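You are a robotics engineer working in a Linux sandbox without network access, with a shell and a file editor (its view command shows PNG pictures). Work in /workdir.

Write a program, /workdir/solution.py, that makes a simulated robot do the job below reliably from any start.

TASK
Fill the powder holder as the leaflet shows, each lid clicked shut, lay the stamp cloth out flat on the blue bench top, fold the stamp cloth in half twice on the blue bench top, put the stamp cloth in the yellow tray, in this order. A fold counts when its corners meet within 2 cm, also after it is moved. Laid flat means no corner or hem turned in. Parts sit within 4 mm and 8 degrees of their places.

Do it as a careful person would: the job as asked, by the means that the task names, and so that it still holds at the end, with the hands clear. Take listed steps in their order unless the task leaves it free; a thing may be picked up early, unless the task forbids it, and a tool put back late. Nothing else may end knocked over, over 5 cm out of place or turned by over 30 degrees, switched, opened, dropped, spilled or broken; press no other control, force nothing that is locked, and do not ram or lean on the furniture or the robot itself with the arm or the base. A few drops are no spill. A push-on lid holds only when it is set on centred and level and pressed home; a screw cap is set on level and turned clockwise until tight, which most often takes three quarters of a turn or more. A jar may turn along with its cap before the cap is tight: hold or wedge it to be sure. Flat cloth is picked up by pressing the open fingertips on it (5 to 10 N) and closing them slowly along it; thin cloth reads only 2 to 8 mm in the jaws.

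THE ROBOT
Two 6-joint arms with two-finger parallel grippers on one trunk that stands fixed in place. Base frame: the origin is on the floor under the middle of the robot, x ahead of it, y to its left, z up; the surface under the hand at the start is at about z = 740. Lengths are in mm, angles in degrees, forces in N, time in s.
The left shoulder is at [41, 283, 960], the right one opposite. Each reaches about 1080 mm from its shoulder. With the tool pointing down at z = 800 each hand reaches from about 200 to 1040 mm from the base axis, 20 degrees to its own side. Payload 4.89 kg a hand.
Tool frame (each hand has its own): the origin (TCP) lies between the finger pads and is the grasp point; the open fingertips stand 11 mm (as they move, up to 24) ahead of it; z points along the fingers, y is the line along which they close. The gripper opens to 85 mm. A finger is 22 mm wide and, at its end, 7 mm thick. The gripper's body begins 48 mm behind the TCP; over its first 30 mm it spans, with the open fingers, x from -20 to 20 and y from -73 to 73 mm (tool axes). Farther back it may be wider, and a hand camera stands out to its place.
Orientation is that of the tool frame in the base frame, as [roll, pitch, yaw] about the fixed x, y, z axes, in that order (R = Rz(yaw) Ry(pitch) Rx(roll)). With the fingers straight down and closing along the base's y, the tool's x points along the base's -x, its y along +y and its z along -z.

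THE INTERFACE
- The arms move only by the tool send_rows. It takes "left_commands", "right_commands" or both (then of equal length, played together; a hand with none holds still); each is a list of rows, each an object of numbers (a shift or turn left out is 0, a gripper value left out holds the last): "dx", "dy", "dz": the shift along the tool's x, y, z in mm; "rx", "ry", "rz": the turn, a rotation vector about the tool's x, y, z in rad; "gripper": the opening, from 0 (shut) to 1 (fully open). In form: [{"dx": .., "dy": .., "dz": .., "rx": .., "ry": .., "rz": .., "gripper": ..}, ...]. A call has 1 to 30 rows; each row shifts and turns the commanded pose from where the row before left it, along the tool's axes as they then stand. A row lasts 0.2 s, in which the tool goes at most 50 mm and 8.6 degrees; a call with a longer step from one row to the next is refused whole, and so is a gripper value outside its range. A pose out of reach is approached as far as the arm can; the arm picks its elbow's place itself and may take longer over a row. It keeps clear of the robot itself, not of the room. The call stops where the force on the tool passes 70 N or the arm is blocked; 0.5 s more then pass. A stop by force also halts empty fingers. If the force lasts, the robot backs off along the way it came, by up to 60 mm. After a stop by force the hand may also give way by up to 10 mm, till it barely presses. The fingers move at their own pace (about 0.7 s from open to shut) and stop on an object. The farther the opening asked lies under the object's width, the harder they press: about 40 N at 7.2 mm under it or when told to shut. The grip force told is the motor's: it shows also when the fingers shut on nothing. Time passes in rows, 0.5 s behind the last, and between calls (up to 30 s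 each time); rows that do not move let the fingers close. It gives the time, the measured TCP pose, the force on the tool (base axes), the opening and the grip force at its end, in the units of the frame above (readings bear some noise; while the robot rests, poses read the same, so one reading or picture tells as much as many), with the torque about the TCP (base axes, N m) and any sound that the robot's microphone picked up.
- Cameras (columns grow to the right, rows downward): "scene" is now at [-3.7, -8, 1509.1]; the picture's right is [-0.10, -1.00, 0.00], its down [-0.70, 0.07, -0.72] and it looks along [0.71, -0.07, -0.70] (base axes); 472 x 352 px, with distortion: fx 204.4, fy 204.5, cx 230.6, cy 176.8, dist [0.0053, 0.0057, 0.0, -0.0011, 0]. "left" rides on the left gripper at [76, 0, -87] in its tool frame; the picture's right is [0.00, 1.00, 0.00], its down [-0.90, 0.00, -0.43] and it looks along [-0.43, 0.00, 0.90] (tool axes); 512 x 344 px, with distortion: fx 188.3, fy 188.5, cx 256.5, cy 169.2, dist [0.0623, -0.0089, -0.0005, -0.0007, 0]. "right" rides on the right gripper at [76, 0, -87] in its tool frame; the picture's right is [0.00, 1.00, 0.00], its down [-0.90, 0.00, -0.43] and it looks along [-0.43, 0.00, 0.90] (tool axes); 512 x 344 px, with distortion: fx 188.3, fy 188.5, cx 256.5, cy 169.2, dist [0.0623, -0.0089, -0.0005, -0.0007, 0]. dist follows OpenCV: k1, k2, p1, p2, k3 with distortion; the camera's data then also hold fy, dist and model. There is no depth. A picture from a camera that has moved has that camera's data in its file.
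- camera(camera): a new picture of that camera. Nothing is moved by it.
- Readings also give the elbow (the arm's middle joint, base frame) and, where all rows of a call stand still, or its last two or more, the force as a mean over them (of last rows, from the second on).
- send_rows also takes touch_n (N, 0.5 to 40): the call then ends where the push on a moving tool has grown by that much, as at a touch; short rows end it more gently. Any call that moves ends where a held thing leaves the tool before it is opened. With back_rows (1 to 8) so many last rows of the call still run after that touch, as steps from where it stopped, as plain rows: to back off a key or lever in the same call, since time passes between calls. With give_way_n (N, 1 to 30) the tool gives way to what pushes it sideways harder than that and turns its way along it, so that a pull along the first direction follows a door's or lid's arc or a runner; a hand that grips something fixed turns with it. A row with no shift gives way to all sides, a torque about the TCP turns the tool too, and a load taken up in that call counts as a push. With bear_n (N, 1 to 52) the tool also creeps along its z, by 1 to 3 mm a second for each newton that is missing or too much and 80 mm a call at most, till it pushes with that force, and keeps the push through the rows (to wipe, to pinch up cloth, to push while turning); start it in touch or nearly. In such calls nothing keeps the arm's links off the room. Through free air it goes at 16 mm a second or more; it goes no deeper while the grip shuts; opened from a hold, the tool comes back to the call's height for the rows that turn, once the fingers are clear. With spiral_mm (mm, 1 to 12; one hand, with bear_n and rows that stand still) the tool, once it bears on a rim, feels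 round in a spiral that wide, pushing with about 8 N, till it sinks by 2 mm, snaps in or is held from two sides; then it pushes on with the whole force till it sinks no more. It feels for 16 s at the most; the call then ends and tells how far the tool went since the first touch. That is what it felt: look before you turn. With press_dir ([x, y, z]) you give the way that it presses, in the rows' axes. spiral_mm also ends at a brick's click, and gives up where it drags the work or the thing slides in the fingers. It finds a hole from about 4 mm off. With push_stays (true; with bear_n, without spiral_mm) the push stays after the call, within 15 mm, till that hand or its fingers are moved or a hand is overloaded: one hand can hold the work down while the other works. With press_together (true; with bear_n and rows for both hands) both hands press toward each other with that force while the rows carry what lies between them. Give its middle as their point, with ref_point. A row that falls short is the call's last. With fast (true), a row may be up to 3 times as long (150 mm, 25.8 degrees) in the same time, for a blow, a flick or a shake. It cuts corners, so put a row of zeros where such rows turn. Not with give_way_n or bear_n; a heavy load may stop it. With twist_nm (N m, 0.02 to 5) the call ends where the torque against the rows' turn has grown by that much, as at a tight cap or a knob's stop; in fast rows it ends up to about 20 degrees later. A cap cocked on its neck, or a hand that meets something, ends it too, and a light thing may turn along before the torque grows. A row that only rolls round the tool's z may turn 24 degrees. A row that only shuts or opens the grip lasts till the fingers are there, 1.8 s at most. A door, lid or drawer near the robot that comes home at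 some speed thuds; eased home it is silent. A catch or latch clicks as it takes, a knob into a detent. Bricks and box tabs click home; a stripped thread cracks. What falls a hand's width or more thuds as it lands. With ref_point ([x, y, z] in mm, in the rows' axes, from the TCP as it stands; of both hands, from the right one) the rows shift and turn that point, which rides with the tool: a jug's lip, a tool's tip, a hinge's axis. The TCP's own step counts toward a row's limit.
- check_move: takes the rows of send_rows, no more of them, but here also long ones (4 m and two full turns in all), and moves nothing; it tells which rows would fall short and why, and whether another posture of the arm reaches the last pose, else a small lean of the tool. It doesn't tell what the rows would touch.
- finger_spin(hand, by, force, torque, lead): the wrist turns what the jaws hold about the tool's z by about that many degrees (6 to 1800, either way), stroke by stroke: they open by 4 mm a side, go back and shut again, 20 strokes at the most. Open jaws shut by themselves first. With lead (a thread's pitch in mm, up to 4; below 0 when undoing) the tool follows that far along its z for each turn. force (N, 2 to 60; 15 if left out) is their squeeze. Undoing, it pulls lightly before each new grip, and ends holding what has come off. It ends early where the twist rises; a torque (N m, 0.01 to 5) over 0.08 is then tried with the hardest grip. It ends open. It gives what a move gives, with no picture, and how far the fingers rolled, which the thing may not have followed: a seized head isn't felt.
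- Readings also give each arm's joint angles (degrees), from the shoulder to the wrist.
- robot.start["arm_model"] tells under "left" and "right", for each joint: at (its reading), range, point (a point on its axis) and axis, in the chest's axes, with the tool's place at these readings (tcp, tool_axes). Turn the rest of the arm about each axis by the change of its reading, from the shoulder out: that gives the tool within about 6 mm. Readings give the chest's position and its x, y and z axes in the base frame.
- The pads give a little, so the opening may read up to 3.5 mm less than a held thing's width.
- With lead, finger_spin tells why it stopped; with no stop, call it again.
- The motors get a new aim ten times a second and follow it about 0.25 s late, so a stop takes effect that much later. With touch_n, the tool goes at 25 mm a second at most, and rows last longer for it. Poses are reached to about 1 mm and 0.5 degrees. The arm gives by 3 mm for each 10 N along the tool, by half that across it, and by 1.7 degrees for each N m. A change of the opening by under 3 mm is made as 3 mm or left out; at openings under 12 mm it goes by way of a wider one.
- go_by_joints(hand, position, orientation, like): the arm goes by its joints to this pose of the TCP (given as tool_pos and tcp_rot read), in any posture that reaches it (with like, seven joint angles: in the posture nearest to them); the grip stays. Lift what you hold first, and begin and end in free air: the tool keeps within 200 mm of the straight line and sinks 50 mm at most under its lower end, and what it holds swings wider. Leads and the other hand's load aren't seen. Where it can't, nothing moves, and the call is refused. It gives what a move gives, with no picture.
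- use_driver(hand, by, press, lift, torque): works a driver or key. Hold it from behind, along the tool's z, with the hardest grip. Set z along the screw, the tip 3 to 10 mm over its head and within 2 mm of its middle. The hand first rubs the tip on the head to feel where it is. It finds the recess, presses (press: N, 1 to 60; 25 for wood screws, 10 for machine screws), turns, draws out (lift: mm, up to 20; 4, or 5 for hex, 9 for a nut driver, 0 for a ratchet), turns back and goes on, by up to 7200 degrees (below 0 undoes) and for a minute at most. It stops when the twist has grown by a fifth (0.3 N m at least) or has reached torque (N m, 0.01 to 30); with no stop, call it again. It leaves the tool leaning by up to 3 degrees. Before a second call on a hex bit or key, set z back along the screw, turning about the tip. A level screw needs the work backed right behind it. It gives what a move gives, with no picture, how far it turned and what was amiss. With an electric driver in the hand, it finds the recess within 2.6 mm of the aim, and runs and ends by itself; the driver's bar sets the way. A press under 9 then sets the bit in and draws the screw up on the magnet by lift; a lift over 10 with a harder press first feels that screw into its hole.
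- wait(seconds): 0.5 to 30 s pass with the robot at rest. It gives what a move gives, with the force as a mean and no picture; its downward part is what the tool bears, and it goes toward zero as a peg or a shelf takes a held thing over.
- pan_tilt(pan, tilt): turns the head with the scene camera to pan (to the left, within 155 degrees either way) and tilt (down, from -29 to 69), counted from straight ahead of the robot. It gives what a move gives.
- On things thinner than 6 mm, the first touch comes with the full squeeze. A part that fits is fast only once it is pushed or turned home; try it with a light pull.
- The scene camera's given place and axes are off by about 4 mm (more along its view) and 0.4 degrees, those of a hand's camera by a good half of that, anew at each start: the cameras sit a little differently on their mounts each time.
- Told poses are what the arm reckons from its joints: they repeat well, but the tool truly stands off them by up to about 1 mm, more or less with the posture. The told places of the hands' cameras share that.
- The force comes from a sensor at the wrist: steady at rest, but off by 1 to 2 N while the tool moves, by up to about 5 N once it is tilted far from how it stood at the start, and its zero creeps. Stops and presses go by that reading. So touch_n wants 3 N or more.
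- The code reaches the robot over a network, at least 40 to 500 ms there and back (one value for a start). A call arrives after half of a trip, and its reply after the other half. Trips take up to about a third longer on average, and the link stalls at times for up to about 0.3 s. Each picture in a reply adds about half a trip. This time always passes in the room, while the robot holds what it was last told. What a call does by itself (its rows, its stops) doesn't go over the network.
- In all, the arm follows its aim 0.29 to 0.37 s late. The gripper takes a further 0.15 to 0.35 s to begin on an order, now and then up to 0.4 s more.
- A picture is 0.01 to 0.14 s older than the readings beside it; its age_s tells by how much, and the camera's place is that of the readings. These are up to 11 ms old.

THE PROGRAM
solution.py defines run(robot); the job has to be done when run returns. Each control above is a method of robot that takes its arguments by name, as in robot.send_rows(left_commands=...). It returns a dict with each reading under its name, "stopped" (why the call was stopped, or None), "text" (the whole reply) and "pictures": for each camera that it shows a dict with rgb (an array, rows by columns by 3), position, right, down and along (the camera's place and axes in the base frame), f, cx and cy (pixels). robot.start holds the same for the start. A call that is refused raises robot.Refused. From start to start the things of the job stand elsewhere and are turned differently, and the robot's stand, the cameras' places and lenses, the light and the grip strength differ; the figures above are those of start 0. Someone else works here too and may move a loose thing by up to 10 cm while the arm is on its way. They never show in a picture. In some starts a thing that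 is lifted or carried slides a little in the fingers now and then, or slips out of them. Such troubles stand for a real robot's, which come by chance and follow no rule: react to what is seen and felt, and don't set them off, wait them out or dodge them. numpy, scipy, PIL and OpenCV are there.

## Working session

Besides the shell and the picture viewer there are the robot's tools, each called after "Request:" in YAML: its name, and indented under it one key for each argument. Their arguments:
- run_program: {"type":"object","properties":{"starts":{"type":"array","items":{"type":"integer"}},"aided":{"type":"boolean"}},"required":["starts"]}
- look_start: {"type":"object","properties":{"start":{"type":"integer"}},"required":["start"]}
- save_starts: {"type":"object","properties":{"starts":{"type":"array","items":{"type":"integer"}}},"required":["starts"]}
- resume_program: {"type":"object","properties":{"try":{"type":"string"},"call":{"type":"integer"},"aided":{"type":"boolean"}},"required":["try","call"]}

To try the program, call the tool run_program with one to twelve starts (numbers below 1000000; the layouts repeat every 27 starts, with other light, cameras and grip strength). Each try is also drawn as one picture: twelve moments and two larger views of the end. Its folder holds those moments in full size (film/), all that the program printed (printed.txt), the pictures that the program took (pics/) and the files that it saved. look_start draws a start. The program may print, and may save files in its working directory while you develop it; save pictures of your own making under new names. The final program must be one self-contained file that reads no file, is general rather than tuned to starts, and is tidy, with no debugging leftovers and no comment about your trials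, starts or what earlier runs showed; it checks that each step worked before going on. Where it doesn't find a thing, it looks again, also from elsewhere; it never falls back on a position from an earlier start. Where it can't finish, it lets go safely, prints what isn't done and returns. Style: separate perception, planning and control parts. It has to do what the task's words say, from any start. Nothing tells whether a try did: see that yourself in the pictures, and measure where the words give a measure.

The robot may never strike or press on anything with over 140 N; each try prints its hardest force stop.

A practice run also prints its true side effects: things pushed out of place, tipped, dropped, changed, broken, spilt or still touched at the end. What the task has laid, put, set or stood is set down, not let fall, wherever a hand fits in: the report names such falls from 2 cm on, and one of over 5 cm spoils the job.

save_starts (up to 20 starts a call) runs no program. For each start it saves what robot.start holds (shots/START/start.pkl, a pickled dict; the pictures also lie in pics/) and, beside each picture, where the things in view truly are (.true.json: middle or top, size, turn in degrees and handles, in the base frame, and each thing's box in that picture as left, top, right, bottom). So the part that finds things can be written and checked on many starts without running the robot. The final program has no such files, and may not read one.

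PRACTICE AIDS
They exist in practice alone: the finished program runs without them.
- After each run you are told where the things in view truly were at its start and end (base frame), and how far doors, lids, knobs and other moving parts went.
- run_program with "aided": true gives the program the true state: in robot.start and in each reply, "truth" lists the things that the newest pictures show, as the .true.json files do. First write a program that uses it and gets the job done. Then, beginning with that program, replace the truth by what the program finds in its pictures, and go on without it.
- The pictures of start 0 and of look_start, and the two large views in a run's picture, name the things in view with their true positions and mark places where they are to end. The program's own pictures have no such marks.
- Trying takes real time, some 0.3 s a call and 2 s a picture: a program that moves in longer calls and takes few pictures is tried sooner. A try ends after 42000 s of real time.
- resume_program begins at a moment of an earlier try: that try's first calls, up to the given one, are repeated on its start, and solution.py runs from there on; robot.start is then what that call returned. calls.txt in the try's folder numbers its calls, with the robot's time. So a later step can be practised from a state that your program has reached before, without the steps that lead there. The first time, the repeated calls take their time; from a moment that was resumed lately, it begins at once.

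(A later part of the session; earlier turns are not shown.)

```bash
cd /workdir; cat src/a_geometry.py src/b_view.py src/c1_parts_sight.py
```

```text
import collections
import itertools

import cv2
import numpy as np
from scipy import ndimage, optimize
from scipy.spatial.transform import Rotation

# ======================================================================================
# Geometry. A pose is [x, y, z, yaw, lean, cant]: at zero angles the fingers point down
# and close along y, with the camera on the robot's side; a negative lean swings the
# fingertips toward the camera's side.
# ======================================================================================

HANDS = ('left', 'right')
SIDE = {'left': 1.0, 'right': -1.0}
UP = np.array([0.0, 0.0, 1.0])
FINGERS_DOWN = np.diag([-1.0, 1.0, -1.0])
OPEN = 85.0


def unit(v):
    return np.asarray(v, float) / max(np.linalg.norm(v), 1e-9)


def wrap(degrees):
    return (degrees + 180.0) % 360.0 - 180.0


def heading(degrees):
    a = np.radians(degrees)
    return np.stack([np.cos(a), np.sin(a)], -1)


def bearing(v):
    v = np.asarray(v)
    return np.degrees(np.arctan2(v[..., 1], v[..., 0]))


def left_of(v):
    return np.stack([-v[..., 1], v[..., 0]], -1)


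def turned(v, degrees):
    way = heading(degrees)
    return np.asarray(v) * way[..., :1] + left_of(np.asarray(v)) * way[..., 1:]


def at_height(xy, z):
    xy = np.asarray(xy, float)[..., :2]
    return np.concatenate([xy, np.broadcast_to(np.asarray(z, float)[..., None], xy.shape[:-1] + (1,))], -1)


def axes_of(pose):
    """The tool's axes (as columns) for one pose or an array of poses."""
    angles = np.asarray(pose, float)[..., 3:] * [1, -1, 1]
    rotation = Rotation.from_euler('ZYX', angles.reshape(-1, 3), degrees=True).as_matrix()
    return (rotation @ FINGERS_DOWN).reshape(angles.shape[:-1] + (3, 3))


def pose_from(position, axes):
    angles = Rotation.from_matrix(axes @ FINGERS_DOWN).as_euler('ZYX', degrees=True)
    return np.concatenate([position, angles * [1, -1, 1]])


def pose_with(local, world, yaw, lean=0.0, cant=0.0):
    """The pose that brings the tool's point `local` to the point `world`."""
    angles = np.stack(np.broadcast_arrays(yaw, lean, cant), -1).astype(float)
    axes = axes_of(np.concatenate([np.zeros_like(angles), angles], -1))
    position = world - (axes @ np.asarray(local, float)[..., None])[..., 0]
    return np.concatenate(np.broadcast_arrays(position, angles), -1)


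def tip_pose(tip, pitch, yaw, lean=0.0, turn=0.0):
    """The pose with the shut fingertips at `tip`, pitched ahead from (yaw, lean), then turned about the vertical."""
    axes = axes_of([0, 0, 0, turn, pitch, 0]) @ FINGERS_DOWN @ axes_of([0, 0, 0, yaw, lean, 0])
    return pose_from(np.asarray(tip, float) - tip_ahead(0) * axes[:, 2], axes)


def shifted(pose, dx=0.0, dy=0.0, dz=0.0):
    return np.asarray(pose, float) + [dx, dy, dz, 0, 0, 0]


def tip_ahead(opening):
    """How far the fingertips stand ahead of the TCP."""
    return float(np.interp(opening, [0, 15, 30, 45, 60, 72, 85], [23.9, 24.1, 23.2, 21.6, 18.6, 15.3, 10.7]))


def arm_posture(hand, pose):
    """Stretch of the arm (mm), roll of its last joint, bearing of its plane, and its two wrist points."""
    pose = np.asarray(pose, float)
    axes = axes_of(pose)
    shoulder = np.array([60.0, 420.0 * SIDE[hand], 960.0])
    outer = pose[..., :3] - 242.0 * axes[..., 2]
    span = outer - shoulder
    aside = np.arcsin(np.minimum(1.0, 134.0 / np.hypot(span[..., 0], span[..., 1])))
    plane = bearing(span) + SIDE[hand] * np.degrees(aside)
    link = np.cross(axes[..., 2], at_height(heading(plane + 90), 0.0))
    link /= np.linalg.norm(link, axis=-1, keepdims=True)
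    inner = outer - 100.0 * link
    ahead = ((inner - shoulder)[..., :2] * heading(plane)).sum(-1)
    roll = np.degrees(np.arctan2((np.cross(link, axes[..., 0]) * axes[..., 2]).sum(-1),
                                 -(link * axes[..., 0]).sum(-1)))
    return np.hypot(ahead, inner[..., 2] - shoulder[2]), roll, plane, inner, outer


def unwound(hand, pose):
    """The same pose, its yaw counted so that going between two such poses keeps the roll in range."""
    pose = np.array(pose, float)
    _, roll, plane, _, _ = arm_posture(hand, pose)
    pose[..., 3] = roll + plane + wrap(pose[..., 3] - roll - plane)
    return pose


def wrist_bend(hand, pose):
    """The reading of the first wrist joint, which grows as the fingers point ahead close to the robot."""
    stretch, _, plane, inner, outer = arm_posture(hand, pose)
    chord = np.arccos(np.clip((inner[..., 2] - 960.0) / stretch, -1, 1))
    forearm = chord + np.arccos(np.clip((stretch ** 2 + 392.0 ** 2 - 425.0 ** 2) / (2 * 392.0 * stretch), -1, 1))
    link = outer - inner
    return np.degrees(forearm + np.arctan2(link[..., 2], (link[..., :2] * heading(plane)).sum(-1)))


def within_reach(hand, pose, spare=0.0):
    stretch, roll, _, _, _ = arm_posture(hand, pose)
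    return (stretch < 808.0 - spare) & (np.abs(roll) < 170.0 - spare / 3) & (wrist_bend(hand, pose) < 265.0)


class Block:
    """Something that stands on the bench: an upright box with rounded corners."""

    def __init__(self, centre, top, half=(0.0, 0.0), turn=0.0, radius=0.0):
        self.centre, self.top, self.turn, self.radius = np.array(centre[:2], float), top, turn, radius
        self.half = np.array(half, float)

    def at(self, local):
        """Where points given along and across the box lie."""
        return self.centre + turned(np.asarray(local, float), self.turn)

    def gap(self, points):
        """Distance from the outline, seen from above."""
        beyond = np.abs(turned(np.asarray(points)[..., :2] - self.centre, -self.turn)) - self.half
        return np.linalg.norm(np.maximum(beyond, 0), axis=-1) + np.minimum(beyond.max(-1), 0) - self.radius

    def distance(self, points):
        return np.hypot(np.maximum(self.gap(points), 0), np.maximum(points[..., 2] - self.top, 0))


class Heap(Block):
    """A block with the convex outline of some points."""

    def __init__(self, points, top):
        super().__init__(points.mean(0), top)
        hull = cv2.approxPolyDP(cv2.convexHull(np.float32(points)), 3.0, True)[:, 0]
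        outward = heading(bearing(np.roll(hull, -1, 0) - hull) - 90)
        self.outward = outward * np.sign(outward[0] @ (hull[0] - self.centre))
        self.limits = (self.outward * hull).sum(1)

    def gap(self, points):
        return (np.asarray(points)[..., :2] @ self.outward.T - self.limits).max(-1)


# ======================================================================================
# Perception: pictures. A colour is (log red/green, log blue/green, log brightness), all
# counted from the bench's blue in the same picture, which takes out light and colour cast.
# ======================================================================================

BENCH_Z = 740.0
GREY = (0.14, -0.12)
COLOURS = {  # hue, the share of it that glare may leave, and the range of brightness
    'blue': ((0.0, 0.0), 1.0, (-9, 9)), 'white': (GREY, 1.0, (0.15, 9)), 'paper': (GREY, 1.0, (-0.15, 9)),
    'black': ((0.08, -0.05), 1.0, (-9, -0.6)), 'gold': ((0.3, -0.52), 0.65, (-0.2, 9)), 'teal': ((-0.62, -0.11), 0.55, (-9, 9)),
    'red': ((1.08, -0.14), 0.6, (-9, 9)), 'purple': ((0.29, 0.22), 1.0, (-9, 9)), 'violet': ((0.4, 0.38), 0.7, (-9, 9)),
    'brown': ((0.37, -0.31), 0.8, (-0.7, -0.2)), 'wood': ((0.48, -0.52), 0.8, (-9, 9)),
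    'yellow': ((0.35, -1.0), 0.8, (-9, 9))}
GRIPPER_OUTLINE = np.array([[0, 0.62], [0.4, 0.62], [0.46, 0.53], [0.32, 0.37], [0.32, 0.1],
                            [0.48, 0.1], [0.7, 0.33], [1.05, 0.48], [1.5, 0.78], [1.5, 1.1], [0, 1.1]])


def plan_grid(low, high, step):
    """Points of the bench's plane, as an array of rows (x) by columns (y)."""
    return np.stack(np.meshgrid(np.arange(low[0], high[0], step), np.arange(low[1], high[1], step),
                                indexing='ij'), -1)


class View:
    """A hand camera's picture with the camera's place."""

    def __init__(self, picture, cast=None, mount=None):
        u, _, vt = np.linalg.svd(np.array([picture[k] for k in ('right', 'down', 'along')], float))
        self.told = np.array(picture['position'], float), u @ vt
        self.remount(np.zeros(6) if mount is None else mount)
        self.focal = np.array([picture['f'], picture.get('fy', picture['f'])])
        self.middle = np.array([picture['cx'], picture['cy']])
        self.lens = picture['dist']
        self.rgb = np.asarray(picture['rgb'], np.float32)
        self.clear = np.ones(self.rgb.shape[:2], np.float32)
        for mirror in (1, -1):
            cv2.fillPoly(self.clear, [np.int32(GRIPPER_OUTLINE * [mirror, 1] * self.focal + self.middle)], 0)
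        logs = np.log(cv2.GaussianBlur(self.rgb, (0, 0), 0.6) + 6)
        colour = np.dstack([logs[..., 0] - logs[..., 1], logs[..., 2] - logs[..., 1], logs.mean(-1)])
        self.cast = self._commonest(colour) if cast is None else cast
        bench = (np.linalg.norm(colour[..., :2] - self.cast, axis=-1) < 0.06) & (self.clear > 0)
        level = np.percentile(colour[..., 2][bench if bench.sum() > 500 else self.clear > 0], 60)
        self.colour = colour - np.float32([*self.cast, level])
        self.likenesses = {}

    def remount(self, mount):
        """Corrects the camera's told place by a shift (mm) and a turn (degrees) in its own axes."""
        origin, axes = self.told
        self.origin = origin + mount[:3] @ axes
        self.axes = Rotation.from_rotvec(mount[3:], degrees=True).as_matrix() @ axes

    def _commonest(self, colour):
        """The hue that covers most of the surface under the camera."""
        points = at_height(self.origin[:2] + plan_grid((0, -300), (300, 300), 4), BENCH_Z)
        hues = self.sample(colour, points)[self.sees(points)][:, :2]
        counts, first, second = np.histogram2d(*hues.T, bins=100, range=[[-1, 1], [-1, 1]])
        i, j = np.unravel_index(ndimage.gaussian_filter(counts, 1).argmax(), counts.shape)
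        return np.median(hues[np.linalg.norm(hues - [first[i] + 0.01, second[j] + 0.01], axis=1) < 0.06], 0)

    def project(self, points):
        local = (np.asarray(points, float) - self.origin) @ self.axes.T
        x, y = np.moveaxis(local[..., :2] / np.maximum(local[..., 2:], 1e-3), -1, 0)
        k1, k2, p1, p2, k3 = self.lens
        r2 = np.minimum(x * x + y * y, 3.5)
        gain = 1 + r2 * (k1 + r2 * (k2 + r2 * k3))
        bent = np.stack([x * gain + 2 * p1 * x * y + p2 * (r2 + 2 * x * x),
                         y * gain + 2 * p2 * x * y + p1 * (r2 + 2 * y * y)], -1)
        return np.where(r2[..., None] < 3.5, bent * self.focal + self.middle, -1e4)

    def sample(self, image, points):
        """The values of an image of this view's size at a two-dimensional array of points."""
        return cv2.remap(image, self.project(points).astype(np.float32), None, cv2.INTER_LINEAR)

    def sees(self, points):
        return self.sample(self.clear, points) > 0.99

    def likeness(self, name, width=0.12):
        """How much each pixel looks like the colour, from 0 to 1."""
        if (name, width) not in self.likenesses:
            hue, palest, brightness = COLOURS[name]
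            wanted, seen, level = np.float32(hue) - np.float32(GREY), self.colour[..., :2] - GREY, self.colour[..., 2]
            share = np.clip(seen @ wanted / max(wanted @ wanted, 1e-6), palest, 1)
            miss = np.hypot(np.linalg.norm(seen - share[..., None] * wanted, axis=-1),
                            0.7 * (level - np.clip(level, *brightness)))
            self.likenesses[name, width] = np.float32(1 / (1 + (miss / width) ** 4))
        return self.likenesses[name, width]


# ======================================================================================
# Perception: the bench, the holder and the parts.
# ======================================================================================

# `disc` is the radius of the coloured top, `hold` how high the fingertips grip, `seat` the foot's height in place.
Part = collections.namedtuple('Part', 'name colour hole width height disc hold seat handle', defaults=[None])
POWDERS = (('champagne', 'gold'), ('white', 'white'), ('teal', 'teal'), ('ruby', 'red'))
JARS = [Part(f'{name} jar', colour, k, 42, 34, 17.5, 17, 745) for k, (name, colour) in enumerate(POWDERS)]
LIDS = [Part(f'{colour} lid', colour, k, 44.4, 13, 22, 2, 771) for k, (_, colour) in enumerate(POWDERS)]
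TOOLS = [Part('dabber', 'white', 4, 22, 71, 8.5, 24, 745, 'violet'), Part('brush', 'brown', 5, 30, 72, 14, 20, 745, 'black')]
PARTS = JARS + LIDS + TOOLS  # in the leaflet's order

GRID_STEP = 2.5
EDGE_ROUNDING = 5.5
HOLDER_Z = 758.0
HOLDER_HALF = (161.0, 37.0)
HOLDER_RIM = HOLDER_HALF * np.concatenate([np.linspace(a, b, count, endpoint=False) for a, b, count in (
    ((1, 1), (-1, 1), 28), ((-1, 1), (-1, -1), 8), ((-1, -1), (1, -1), 28), ((1, -1), (1, 1), 8))])
HOLES = np.array([[u, 6.0] for u in (-130, -72, -14, 44, 94, 137)])
DOTS = HOLES - [0, 33]
DOT_COLOURS = ('gold', 'white', 'teal', 'red', 'violet', 'black')
DOT_RADIUS = 6.5
LEAST_SCORE = 0.4


def blend(views, colour, grid, z, kernel=None):
    """The likeness to a colour over a grid at height z, as a mean of the views; filtered if a kernel is given."""
    points = at_height(grid, z)
    total, weights = 0.0, 1e-3
    for view in views:
        likeness, seen = view.sample(view.likeness(colour), points), np.float32(view.sees(points))
        if kernel is not None:
            likeness, seen = cv2.filter2D(likeness, -1, kernel), cv2.erode(seen, np.uint8(kernel > 0))
        weight = seen * ((view.origin[2] - z) / np.linalg.norm(points - view.origin, axis=-1)) ** 2
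        total, weights = total + likeness * weight, weights + weight
    return total / np.maximum(weights, 0.25)


def disc_scores(views, colour, radius, grid, z):
    """How well a disc of that colour and radius fits at each point of the grid, up to 1."""
    step = grid[1, 0, 0] - grid[0, 0, 0]
    offsets = np.arange(-((radius + 9) // step), (radius + 9) // step + 1) * step
    distance = np.hypot(offsets, offsets[:, None])
    disc, ring = distance < radius * 0.93, (distance > radius + 2) & (distance < radius + 8)
    return blend(views, colour, grid, z, np.float32(disc / disc.sum() - 0.7 * ring / ring.sum()))


def fit_disc(view, colour, radius, centre, z, reach):
    """The exact centre of a disc that lies within `reach` of `centre`; None if none shows there."""
    grid = plan_grid(centre - radius - reach - 9, centre + radius + reach + 10, 1.0)
    scores = disc_scores([view], colour, radius, grid, z) * (np.linalg.norm(grid - centre, axis=-1) < reach)
    if scores.max() < LEAST_SCORE:
        return None
    centre = grid[scores > scores.max() - 0.02].mean(0)
    ways, radii = heading(np.arange(0, 360, 7.5)), radius + np.arange(-4.5, 4.6, 0.25)
    terms = np.column_stack([ways, np.ones(len(ways))])
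    for _ in range(2):
        rays = at_height(centre + ways[:, None] * radii[:, None], z)
        change = ndimage.gaussian_filter1d(view.sample(view.rgb, rays), 3, axis=1, order=1, mode='nearest')
        strength = np.linalg.norm(change, axis=-1)
        peak = np.maximum(strength - 0.7 * strength.max(1, keepdims=True), 1e-9)
        edges = peak @ radii / peak.sum(1) - radius
        fit = optimize.least_squares(lambda x: terms @ x - edges, np.zeros(3), loss='cauchy', f_scale=0.4)
        centre = centre + fit.x[:2]
    return centre if np.median(np.abs(fit.fun)) < 0.7 and abs(fit.x[2]) < 2.6 else None


def largest_patch(mask, grid, least_area):
    """The grid's points in the largest patch of the mask, or None if that is too small."""
    labels, _ = ndimage.label(ndimage.binary_opening(mask, iterations=2))
    points = grid[labels == np.bincount(labels[labels > 0], minlength=2).argmax().clip(1)]
    return points if len(points) * (grid[1, 0, 0] - grid[0, 0, 0]) ** 2 > least_area else None


def box_round(points, top):
    """The smallest block round the points, turned along its length."""
    centre, size, turn = cv2.minAreaRect(np.float32(points))
    return Block(centre, top, np.sort(size)[::-1] / 2, turn if size[0] > size[1] else turn + 90)


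def find_bench(views):
    """The lowest and the highest x and y of the bench top."""
    grid = plan_grid((400, -1000), (1400, 1000), 5.0)
    points = largest_patch(ndimage.binary_closing(blend(views, 'blue', grid, BENCH_Z) > 0.5, iterations=3), grid, 1e5)
    return None if points is None else np.percentile(points, [0.3, 99.7], axis=0)


def find_front(view, rough):
    """The exact x of the bench's front edge, or None where too little of it shows."""
    points = at_height(plan_grid((rough - 16, view.origin[1] - 240), (rough + 16, view.origin[1] + 240), 0.5), BENCH_Z)
    colours = view.sample(view.rgb, points)
    contrast = colours[-8:].mean(0) - colours[:8].mean(0)
    bare = (view.sample(view.likeness('blue'), points[-8:]).min(0) > 0.6) & view.sees(points).all(0)
    bare &= np.linalg.norm(contrast, axis=1) > 25
    rise = (ndimage.gaussian_filter1d(colours, 3, axis=0, order=1, mode='nearest') * contrast).sum(-1)
    return points[rise[:, bare].mean(1).argmax(), 0, 0] if bare.sum() > 100 else None


def find_leaflet(views, grid):
    """Blocks that step up along the leaflet's sloping face."""
    points = largest_patch(blend(views, 'paper', grid, BENCH_Z + 5) > 0.5, grid, 12000)
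    if points is None:
        return []
    foot = np.percentile(points[:, 0], 2) - 2
    right, left = np.percentile(points[points[:, 0] < foot + 30, 1], [0, 100])
    return [Block((foot + 0.5 * rise + 100, (left + right) / 2), BENCH_Z + rise + 38, (100, (left - right) / 2))
            for rise in range(0, 266, 38)]


def find_tray(views, grid):
    points = largest_patch(blend(views, 'yellow', grid, BENCH_Z + 20) > 0.5, grid, 20000)
    return None if points is None else box_round(points, BENCH_Z + 22)


def find_heap(views, grid):
    points = largest_patch(blend(views, 'purple', grid, BENCH_Z + 6) > 0.35, grid, 4000)
    return None if points is None else Heap(points, BENCH_Z + 30)


def find_holder(views, grid, placed):
    """The holder with the placed parts, as a block that is turned from its first hole toward its last; or None."""
    wood = blend(views, 'wood', grid, HOLDER_Z)
    marks = [(wood, HOLDER_RIM[::3] * [0.97, 0.87]), (-wood, HOLDER_RIM[::3] * [1.05, 1.22])]
    marks += [(0.3 * disc_scores(views, colour, DOT_RADIUS, grid, HOLDER_Z).clip(0), dot[None])
              for dot, colour in zip(DOTS, DOT_COLOURS)]
    marks += [(0.2 * disc_scores(views, part.colour, part.disc, grid, part.seat + part.height), HOLES[[part.hole]])
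              for part in placed]

    def best(centres, turns):
        scores = sum(ndimage.map_coordinates(image, np.moveaxis(
            (centres[:, None, None] + turned(points, turns[:, None]) - grid[0, 0]) / GRID_STEP, -1, 0), order=1).mean(-1)
            for image, points in marks)
        i, j = np.unravel_index(scores.argmax(), scores.shape)
        return scores[i, j], centres[i], turns[j]

    middles = grid[::2, ::2][ndimage.uniform_filter(wood, 30)[::2, ::2] > 0.15]
    if not len(middles):
        return None
    _, centre, turn = best(middles, np.arange(0.0, 360, 3))
    score, centre, turn = best(plan_grid(centre - 8, centre + 8, 1.0).reshape(-1, 2), turn + np.arange(-3, 3, 0.5))
    return Block(centre, HOLDER_Z, HOLDER_HALF, wrap(turn)) if score > 0.6 else None


def fit_dots(view, holder, reach):
    """The holder's coloured dots that show in the view, as {number: centre}."""
    found = {k: fit_disc(view, colour, DOT_RADIUS, dot, HOLDER_Z, reach)
             for k, (dot, colour) in enumerate(zip(holder.at(DOTS), DOT_COLOURS))}
    return {k: centre for k, centre in found.items() if centre is not None}


def fit_holder(view, holder, near):
    """The holder's exact place, best round the point `near`; None if it no longer stands about there."""
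    dots = fit_dots(view, holder, 13)
    if len(dots) < 2:
        return None
    seen, model = np.array(list(dots.values())), DOTS[list(dots)]
    weights = 1 / (1 + (np.linalg.norm(seen - near, axis=1, keepdims=True) / 120) ** 2)
    fit = optimize.least_squares(lambda x: (weights * (x[:2] + turned(model, x[2]) - seen)).ravel(),
                                 [*holder.centre, holder.turn], loss='cauchy', f_scale=0.6)
    return Block(fit.x[:2], HOLDER_Z, HOLDER_HALF, fit.x[2]) if np.median(np.abs(fit.fun)) < 2.5 else None


def fit_mount(views, holder):
    """How a camera truly sits on its hand, from views of the holder's dots from several sides; or None."""
    sightings = [(view, dots) for view in views if len(dots := fit_dots(view, holder, 15)) >= 3]
    if len(sightings) < 3:
        return None
    pixels = [view.project(at_height(list(dots.values()), HOLDER_Z)) for view, dots in sightings]

    def misses(x):
        found = [x[:6] / [2.5, 2.5, 4, 0.25, 0.25, 0.25] / 4]
        for (view, dots), seen in zip(sightings, pixels):
            view.remount(x[:6])
            found.append((view.project(at_height(x[6:8] + turned(DOTS[list(dots)], x[8]), HOLDER_Z)) - seen).ravel())
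        return np.concatenate(found)

    fit = optimize.least_squares(misses, [0, 0, 0, 0, 0, 0, *holder.centre, holder.turn], loss='soft_l1', f_scale=0.5)
    return fit.x[:6] if np.median(np.abs(fit.fun)) < 0.6 else None


def part_scores(views, part, grid):
    scores = disc_scores(views, part.colour, part.disc, grid, BENCH_Z + part.height)
    return scores + 0.6 * blend(views, part.handle, grid, BENCH_Z + 12) - 0.2 if part.handle else scores


def find_parts(views, grid, parts, taken):
    """Where those parts stand outside the blocks `taken`; parts of one colour are told apart by their heights."""
    free = np.min([block.gap(grid) for block in taken], 0) > 6
    options, places = {}, {}
    for part in parts:
        scores = part_scores(views, part, grid) * free
        peaks = (scores == ndimage.maximum_filter(scores, 13)) & (scores > LEAST_SCORE)
        options[part] = [(scores[peaks][k] - LEAST_SCORE, part, grid[peaks][k]) for k in np.argsort(-scores[peaks])[:4]]
    for colour in {part.colour for part in parts}:
        choices = itertools.product(*(options[part] + [None] for part in parts if part.colour == colour))
        choices = [[option for option in choice if option] for choice in choices]
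        apart = [choice for choice in choices
                 if all(np.linalg.norm(a[2] - b[2]) > 28 for a, b in itertools.combinations(choice, 2))]
        places.update({part: place for _, part, place in max(apart, key=lambda choice: sum(c[0] for c in choice))})
    return places
```

```bash
cd /workdir; cat src/c2_cloth_sight.py src/c3_world.py src/d1_space.py src/d2_parts_plan.py
```

```text
# ======================================================================================
# Perception: the cloth.
# ======================================================================================

CLOTH_SIZE = np.array([298.0, 240.0])
CLOTH_ROOM = (370.0, 320.0)


class Cloth:
    """The cloth's outline on the bench, and the four-sided figure that fits it best.

    The figure's corners and the outline's tips go counter-clockwise, a long side first.
    """

    def __init__(self, outline, whole):
        self.outline, self.whole = outline, whole
        moments = cv2.moments(outline)
        self.centre = np.array([moments['m10'], moments['m01']]) / moments['m00']
        self.spread = moments['m00'] / CLOTH_SIZE.prod()
        _, size, turn = cv2.minAreaRect(outline)
        self.size = np.sort(size)[::-1]
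        self.turn = turn if size[0] > size[1] else turn + 90
        self.ends = [int(np.argmax(outline @ heading(self.turn + a))) for a in (225, 315, 45, 135)]
        self.tips = outline[self.ends].astype(float)
        lines = [self._side(self.ends[k], self.ends[(k + 1) % 4]) for k in range(4)]
        crossings = np.array([np.cross(lines[k - 1], lines[k]) for k in range(4)])
        self.corners = crossings[:, :2] / np.where(np.abs(crossings[:, 2:]) > 1e-6, crossings[:, 2:], 1e-6)
        self.sides = np.linalg.norm(np.roll(self.corners, -1, 0) - self.corners, axis=1)
        self.gaps = np.linalg.norm(self.corners - self.tips, axis=1)

    @classmethod
    def seen_in(cls, view, near):
        """The largest patch of the cloth's colour round that place, or None."""
        low = np.asarray(near[:2]) - 330
        points = at_height(plan_grid(low, low + 660, 1.0), BENCH_Z + 2)
        clear = view.sample(view.clear, points)
        patch = cv2.GaussianBlur(view.sample(view.likeness('purple', 0.18), points) * clear, (0, 0), 1) > 0.5
        patch = cv2.morphologyEx(np.uint8(patch), cv2.MORPH_OPEN, np.ones((3, 3)))
        contours, _ = cv2.findContours(patch, cv2.RETR_EXTERNAL, cv2.CHAIN_APPROX_NONE)
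        contour = max(contours, key=cv2.contourArea, default=None)
        if contour is None or cv2.contourArea(contour) < 4000:
            return None
        cells = contour[:, 0, ::-1]
        whole = cv2.erode(clear, np.ones((9, 9)), borderValue=0)[tuple(cells.T)].min() > 0.5
        outline = np.float32(ndimage.gaussian_filter1d(cells + low, 1.5, axis=0, mode='wrap'))
        return cls(outline if cv2.contourArea(outline, True) > 0 else outline[::-1].copy(), whole)

    def _side(self, first, last):
        """The line, as [a, b, c] of ax + by + c = 0, along the outline between two of its points."""
        count = max((last - first) % len(self.outline), 8)
        points = self.outline[(first + np.arange(count // 12, count - count // 12)) % len(self.outline)]
        vx, vy, x, y = cv2.fitLine(points, cv2.DIST_HUBER, 1.0, 0.01, 0.01).ravel()
        return np.array([-vy, vx, vy * x - vx * y], float)

    def side(self, k):
        return self.corners[[k % 4, (k + 1) % 4]]

    def side_facing(self, way, among=range(4)):
        """The number of the figure's side that faces that way most nearly."""
        return max(among, key=lambda k: -left_of(unit(np.diff(self.side(k), axis=0)[0])) @ way)

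    def is_flat(self):
        return self.spread > 0.97 and self.gaps.max() < 9 and (self.sides > np.tile(CLOTH_SIZE, 2) - 7).all()

    def is_neat(self, size, slack):
        """Whether it is a rectangle of about that size, as a well folded cloth is."""
        excess = self.sides - np.tile(np.sort(size)[::-1], 2)
        return excess.max() < slack and excess.min() > -14 and self.gaps.max() < 14

    def overhang(self, front):
        """The left and right ends of the part that stands out over the bench's edge, or None."""
        beyond = self.outline[self.outline[:, 0] < front - 4]
        return beyond[[np.argmax(beyond @ [-1, side]) for side in (1, -1)]] if len(beyond) > 60 else None

    def wedge(self, index, reach):
        """The outline's angle at one of its points, and the way into the cloth from there."""
        ring = np.roll(self.outline, -index, 0) - self.outline[index]
        beyond = np.linalg.norm(ring, axis=1) > reach
        ahead, behind = bearing(ring[beyond.argmax()]), bearing(ring[::-1][beyond[::-1].argmax()])
        angle = (behind - ahead) % 360
        return angle, heading(ahead + angle / 2)

    def points(self):
        """Where the outline is pointed like a corner: (index, how unlike a corner) for each such place."""
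        indices = np.arange(0, len(self.outline), 2)
        angles = np.array([[self.wedge(i, reach)[0] for reach in (14, 30)] for i in indices])
        mean = angles.mean(1)
        best = (mean == ndimage.minimum_filter1d(mean, 25, mode='wrap')) & (mean < 145)
        return list(zip(indices[best], np.maximum(angles[best] - [100, 95], 0).mean(1)))

    def hems(self):
        """Stretches of the outline that look like a whole hem, as (flaw, its two ends), the likeliest first."""
        found = []
        for (first, first_flaw), (second, second_flaw) in itertools.permutations(self.points(), 2):
            stretch = np.roll(self.outline - self.outline[first], -first, 0)[:(second - first) % len(self.outline) + 1]
            wave = np.abs(stretch @ left_of(unit(stretch[-1]))).max()
            short = CLOTH_SIZE - np.linalg.norm(stretch[-1])
            miss = np.maximum(short - 4, -2 * (short + 6)).clip(0).min()
            if wave < 28 and miss < 30:
                found.append((0.5 * (first_flaw + second_flaw) + 0.7 * wave + miss, self.outline[[first, second]]))
        return sorted(found, key=lambda hem: hem[0])


# ======================================================================================
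# Perception: all that is known of the bench.
# ======================================================================================

class World:
    """Where things stand: `loose` holds the parts on the bench, `placed` those in the holder."""

    def __init__(self):
        self.bench = self.grid = self.front = self.holder = self.tray = self.heap = None
        self.leaflet, self.loose, self.placed = [], {}, []

    def update(self, views):
        """Takes in a survey of the bench; gives the names of the things that it does not show."""
        if self.bench is None:
            self.bench = find_bench(views)
            if self.bench is None:
                return ['bench']
            self.grid = plan_grid(self.bench[0] + 10, self.bench[1] - 10, GRID_STEP)
            self.front = self.bench[0, 0] + EDGE_ROUNDING
        self.leaflet = find_leaflet(views, self.grid) or self.leaflet
        self.tray = find_tray(views, self.grid) or self.tray
        self.heap = find_heap(views, self.grid)
        holder = find_holder(views, self.grid, self.placed)
        self.holder = holder or self.holder
        wanted = [part for part in PARTS if part not in self.placed]
        self.loose = find_parts(views, self.grid, wanted, [b for b in (holder, self.tray, *self.leaflet[:1]) if b])
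        things = {'holder': holder, 'tray': self.tray, 'cloth': self.heap}
        return [name for name in things if things[name] is None] + [p.name for p in wanted if p not in self.loose]

    def seat(self, part):
        """The middle of the part's foot when it is in its place."""
        return at_height(self.holder.at(HOLES[part.hole]), part.seat)

    def surroundings(self, without=None):
        """All that stands on the bench but the holder."""
        parts = [Block(place, BENCH_Z + part.height, radius=part.width / 2 + 1)
                 for part, place in self.loose.items() if part != without]
        return parts + self.leaflet + [block for block in (self.tray, self.heap) if block]

    def contents(self, without=None):
        """The parts in the holder, but for those that share a hole with the part `without`."""
        return [Block(self.seat(part), part.seat + part.height + 1, radius=max(part.width / 2, part.disc + 1))
                for part in self.placed if without is None or part.hole != without.hole]

    def blocks(self, without=None):
        return self.surroundings(without) + self.contents(without) + [self.holder] * bool(self.holder)

    def room(self, blocks):
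        """A function that gives, for points, their distance from these blocks and from the bench's edges."""
        edges = np.minimum(self.grid - self.bench[0], self.bench[1] - self.grid).min(-1) - 10
        gaps = np.min([edges] + [block.gap(self.grid) for block in blocks], 0)

        def room_at(points):
            cells = np.rint((points - self.grid[0, 0]) / GRID_STEP).astype(int).clip(0, np.array(gaps.shape) - 1)
            return gaps[cells[..., 0], cells[..., 1]] - 50 * (np.abs(self.grid[0, 0] + cells * GRID_STEP - points) > 3).any(-1)

        return room_at


# ======================================================================================
# Planning: free space and routes.
# ======================================================================================

PARKED = {hand: np.array([570.0, 490.0 * SIDE[hand], 930.0]) for hand in HANDS}
TRAVEL_Z = 860.0


def hand_balls(hand, poses, opening, load=()):
    """Balls that cover the fingers, palm, camera, wrist and load at these poses: their centres and radii."""
    tip, half = tip_ahead(opening), opening / 2
    right_half = [(x, half + 3.5, tip - 4, 4.5) for x in (-7, 0, 7)] + [(x, half + 5, tip - 16, 6) for x in (-6, 6)]
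    right_half += [(0, half + 9, tip - 32, 12), (0, half + 14, tip - 50, 16), (0, 40 + half / 3, -60, 21),
                   (0, 22, -68, 22), (76, 32, -94, 21)]
    balls = np.array(right_half + [(x, -y, z, r) for x, y, z, r in right_half] + [
        (76, 0, -94, 21), (46, 0, -112, 22), (0, 0, -112, 42), (0, 0, -158, 43), (0, 0, -200, 50), (0, 0, -242, 58),
        *load])
    poses = np.asarray(poses, float)
    centres = poses[..., None, :3] + balls[:, :3] @ np.swapaxes(axes_of(poses), -1, -2)
    return np.concatenate([centres, arm_posture(hand, poses)[3][..., None, :]], -2), np.append(balls[:, 3], 60)


def clearance(hand, poses, opening, blocks, load=()):
    """How near the hand comes to the blocks, or its body to the bench, at each pose."""
    centres, radii = hand_balls(hand, poses, opening, load)
    distance = np.where(radii > 10, centres[..., 2] - BENCH_Z, np.inf)
    for block in blocks:
        distance = np.minimum(distance, block.distance(centres))
    return (distance - radii).min(-1)


def hands_apart(left, right, opening=OPEN):
    """How near the two hands come to each other at each pair of poses."""
    (a, a_radii), (b, b_radii) = hand_balls('left', left, opening), hand_balls('right', right, opening)
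    distance = np.linalg.norm(a[..., :, None, :] - b[..., None, :, :], axis=-1)
    return (distance - a_radii[:, None] - b_radii).min((-1, -2))


def traced(poses, count=10):
    """Evenly spaced poses along each leg of a path."""
    return np.concatenate([np.linspace(a, b, count) for a, b in zip(poses, poses[1:])])


def route(hand, start, goal, opening, blocks, height, load=()):
    """Five poses that lead from start to goal, as low as the height and the blocks allow; None if none are found."""
    goal = unwound(hand, goal)
    wanted = min(8.0, clearance(hand, goal, opening, blocks, load) - 1)
    for z in height + np.arange(0, 130, 14):
        up, over = (np.array([*pose[:2], max(pose[2], z), *pose[3:]]) for pose in (start, goal))
        middle = (up + over) / 2
        inward = np.append(unit(PARKED[hand][:2] * [0.1, 0.9] - middle[:2]), np.zeros(4))
        for pull, share in itertools.product((0, 60, 130, 220), (0.5, 0.0, 1.0)):
            via = middle + inward * pull
            via[3:] = up[3:] + (over[3:] - up[3:]) * share
            poses = traced([up, via, over], 24)
            if within_reach(hand, poses, -3).all() and clearance(hand, poses, opening, blocks, load).min() > wanted:
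                return np.array([start, up, via, over, goal])
    return None


# ======================================================================================
# Planning: the holder and the parts. A hand reaches farther the more it leans.
# ======================================================================================

LEANS = np.array([0, -10, -20, -28, -35, -44, -52])
LEAN_COSTS = np.array([0.0, 0.02, 0.08, 0.2, 0.5, 2.4, 3.5, 30.0])  # the last stands for out of reach
RELAY_COST = 1.5
CROSSING = 260.0  # how far a hand works on the other hand's side
CAMERA = np.array([76.0, 0.0, -87.0])
SIGHT_Z = 850.0
YAWS = np.arange(0, 360, 7.5)

Carry = collections.namedtuple('Carry', 'cost hand pick place')
Slide = collections.namedtuple('Slide', 'hand opening width poses goal')


def grip_pose(point, width, yaw, lean):
    """The pose that grips the upright line through `point`, with the fingertips down to its height."""
    lean = np.asarray(lean, float)
    aside = 11.0 * np.clip(lean / 40, -0.85, 0.85)
    rise = (11.0 - np.abs(aside)) * np.sin(np.radians(np.abs(lean)))
    local = np.stack(np.broadcast_arrays(aside, 0.0, tip_ahead(width)), -1)
    return pose_with(local, point + UP * rise[..., None], yaw, lean)


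def sight_pose(pose, target, z, widest=35.0):
    """The pose, turned like the given one and at height z, whose camera looks down on the target past the fingers."""
    pose = np.asarray(pose, float)
    axes, way = axes_of(pose), heading(np.clip(-pose[..., 4:5], 4, widest))
    ray = axes[..., 2] * way[..., 0] - axes[..., 0] * way[..., 1]
    on_ray = target - axes @ CAMERA
    return np.concatenate([on_ray + ray * (z - on_ray[..., 2:]) / ray[..., 2:], pose[..., 3:]], -1)


def hole_sight(holder, hole, pose, z):
    """The pose, turned like the given one, that shows the dots by a hole past a held part."""
    target = at_height(holder.at(DOTS[[hole, hole + (1 if hole < 3 else -1)]].mean(0)), HOLDER_Z)
    return sight_pose(pose, target, z, 4 + 10 * np.sin(np.radians(pose[3] - holder.turn)) ** 2)


def lean_needed(hand, points):
    """The number of the least lean with which the hand can work at each point."""
    yaws = bearing(points - [60.0, 420.0 * SIDE[hand]])[..., None] + 180 - 22 * SIDE[hand]
    poses = grip_pose(at_height(points, 775.0)[..., None, :], 42, yaws, LEANS)
    good = within_reach(hand, poses, 8) & (points[..., 1:] * SIDE[hand] > -CROSSING)
    return np.argmax(np.concatenate([good, np.ones_like(yaws, bool)], -1), -1)


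def grip_options(hand, part, foot, lean, gape, blocks):
    """The poses in which the hand can hold a part that stands at `foot`, with their costs."""
    poses = unwound(hand, grip_pose(foot + UP * part.hold, part.width, YAWS, lean))
    stretch, roll = arm_posture(hand, poses)[:2]
    good = within_reach(hand, poses, 4) & within_reach(hand, sight_pose(poses, foot + UP * part.height, SIGHT_Z), 1)
    good &= within_reach(hand, shifted(poses, dz=60), 1) & (foot[1] * SIDE[hand] > -CROSSING - 10)
    if not good.any():
        return poses[good], stretch[good]
    room = clearance(hand, poses, part.width + gape, blocks)
    costs = 0.04 * np.maximum(10 - room, 0) + 0.004 * np.maximum(stretch - 780, 0) + 0.0004 * np.abs(roll)
    return poses[good & (room > 1)], costs[good & (room > 1)]


def plan_carry(part, start, end, blocks, hands=HANDS):
    """The best way for one of the hands to take a part from one foothold to another; None if there is none."""
    plans = []
    for hand, (lean, lean_cost) in itertools.product(hands, zip(LEANS, LEAN_COSTS)):
        picks, pick_costs = grip_options(hand, part, start, lean, 12, blocks)
        places, place_costs = grip_options(hand, part, end, lean, 5, blocks)
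        if len(picks) and len(places):
            turns = np.abs(arm_posture(hand, picks)[1][:, None] - arm_posture(hand, places)[1])
            costs = lean_cost + pick_costs[:, None] + place_costs + 0.002 * turns + 0.1 * (hand == 'right')
            i, j = np.unravel_index(costs.argmin(), costs.shape)
            plans.append(Carry(costs[i, j], hand, picks[i], places[j]))
    return min(plans, key=lambda plan: plan.cost, default=None)


def plan_relay(world, part):
    """A carry to a free spot from which the part can go on to its place, and that spot; or None."""
    blocks = world.blocks(part)
    start, seat = at_height(world.loose[part], BENCH_Z), world.seat(part)
    spots = plan_grid(world.bench[0] + 45, world.bench[1], 20.0).reshape(-1, 2)
    room = world.room(blocks)(spots) - part.width / 2
    spots, room = spots[room > 14], room[room > 14]
    leans = {hand: LEAN_COSTS[lean_needed(hand, spots)] for hand in HANDS}
    costs = sum(np.min([np.maximum(leans[h], LEAN_COSTS[lean_needed(h, end[:2])]) for h in HANDS], 0)
                for end in (start, seat)) - 0.01 * np.minimum(room, 50) + 0.001 * np.linalg.norm(spots - start[:2], axis=1)
    for spot in at_height(spots[np.argsort(costs)[:60:3]], BENCH_Z):
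        first = plan_carry(part, spot, seat, blocks) and plan_carry(part, start, spot, blocks)
        if first:
            return first, spot
    return None


def load_balls(part, pose, foot):
    """Balls round the foot of a held part, in the tool's frame."""
    ring = foot + at_height(heading(np.arange(0, 360, 45)) * part.width / 2, 0.0)
    return [(*point, 5.0) for point in (ring - pose[:3]) @ axes_of(pose)]


def filling_cost(world):
    """A function that tells, for places of the holder, how laborious it is to put the loose parts in there."""
    low = world.bench[0] - 200
    leans = {hand: LEAN_COSTS[lean_needed(hand, plan_grid(low, world.bench[1] + 200, 6.0))] for hand in HANDS}

    def cost_at(points):
        cells = np.rint((points - low) / 6.0).astype(int)
        return np.array([leans[hand][cells[..., 0], cells[..., 1]] + 0.1 * (hand == 'right') for hand in HANDS])

    def cost(centres, turns):
        total = 0.0
        for part, place in world.loose.items():
            pick, put = cost_at(place[None]), cost_at(centres + turned(HOLES[part.hole], turns))
            total = total + np.minimum(np.maximum(pick, put).min(0), RELAY_COST + pick.min(0) + put.min(0))
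        return total

    return cost


def parking_cost(world):
    """A function that tells, for places of the holder, how much it is in the way of the cloth."""
    def cost(centres, turns):
        rim = centres[:, None] + turned(HOLDER_RIM[::4], turns[:, None])
        inside = np.minimum(world.front + CLOTH_ROOM[0] - rim[..., 0], CLOTH_ROOM[1] - np.abs(rim[..., 1] - 60))
        return 0.02 * inside.max(1).clip(0)

    return cost


def holder_grips(world):
    """Ways to hold the holder where it stands: by a wall between two empty holes, or across."""
    holder, used = world.holder, {part.hole for part in world.placed}
    walls = [((HOLES[k] + HOLES[k + 1]) / 2, 749, 90, 44, 14) for k in range(3) if not used & {k, k + 1}]
    across = [((u, 0), 744, 0, OPEN, 74) for u in range(-140, 141, 20)]
    grips = []
    for hand, (local, z, turn, opening, width) in itertools.product(HANDS, walls + across):
        point = at_height(holder.at(local), z)
        flips, leans = (a.ravel() for a in np.meshgrid((0, 180), np.append(LEANS, -LEANS[1:5])))
        poses = unwound(hand, grip_pose(point, width, holder.turn + turn + flips, leans))
        good = within_reach(hand, poses, 3) & within_reach(hand, shifted(poses, dz=75))
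        good &= clearance(hand, poses, opening, world.surroundings() + world.contents()) > 3
        grips += [(0.0001 * lean ** 2 + 0.001 * abs(local[0]) + 0.1 * (turn == 0), hand, opening, width, pose)
                  for pose, lean in zip(poses[good], leans[good])]
    return sorted(grips, key=lambda grip: grip[0])


def plan_slide(world, cost_of, least_gain):
    """The slide of the holder that lowers a cost most; None if none lowers it by the least gain."""
    holder, others = world.holder, world.surroundings()
    room = world.room(others)
    now = np.append(holder.centre, holder.turn)
    spots = plan_grid(world.bench[0] + 50, world.bench[1] - 50, 12.0).reshape(-1, 2)
    goals = np.array([[*spot, holder.turn + turn] for spot in spots for turn in range(-104, 105, 8)])
    costs = cost_of(goals[:, :2], goals[:, 2]) + np.abs(goals - now) @ [0.0005, 0.0005, 0.002]
    order = np.argsort(costs)
    goals = goals[order[costs[order] < cost_of(now[None, :2], now[None, 2])[0] - least_gain]]

    def gap(places):
        return room(places[:, None, :2] + turned(HOLDER_RIM, places[:, None, 2])).min(1)

    def along(pose, goal, shares):
        places = now + (goal - now) * shares[..., None]
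        turns = places[..., 2] - now[2]
        return np.concatenate([at_height(places[..., :2] + turned(pose[:2] - now[:2], turns), pose[2]),
                               pose[3:] + turns[..., None] * [1, 0, 0]], -1)

    least = min(7, gap(now[None])[0] - 3)
    goals = goals[gap(goals) > 10]
    for share in np.linspace(0, 1, 24)[1:-1]:
        goals = goals[gap(now + (goals - now) * share) > least]
    grips = holder_grips(world)
    for chunk in np.array_split(goals, len(goals) // 100 + 1) if grips else ():
        reach = np.array([within_reach(hand, along(pose, chunk[:, None], np.linspace(0.1, 1, 7)), 3).all(1)
                          for _, hand, _, _, pose in grips])
        for k, g in np.argwhere(reach.T):
            _, hand, opening, width, pose = grips[g]
            poses = along(pose, chunk[k], np.linspace(0, 1, 12))
            if np.ptp(arm_posture(hand, poses)[1]) < 180 and clearance(hand, poses, opening, others).min() > 3:
                return Slide(hand, opening, width, poses, Block(chunk[k], HOLDER_Z, HOLDER_HALF, chunk[k, 2]))
    return None


def look_poses(hand, target, z, blocks):
    """Free poses at height z that look down on the target, the most upright for each of several turns."""
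    yaws, leans = np.meshgrid(YAWS, [0, -12, -24, -35, -46], indexing='ij')
    poses = unwound(hand, sight_pose(pose_with(np.zeros(3), target, yaws, leans), target, z))
    good = within_reach(hand, poses, 2) & (clearance(hand, poses, OPEN, blocks) > 12)
    poses = np.array([row[fits.argmax()] for row, fits in zip(poses, good) if fits.any()]).reshape(-1, 6)
    return poses[np.argsort(poses[:, 3])]
```

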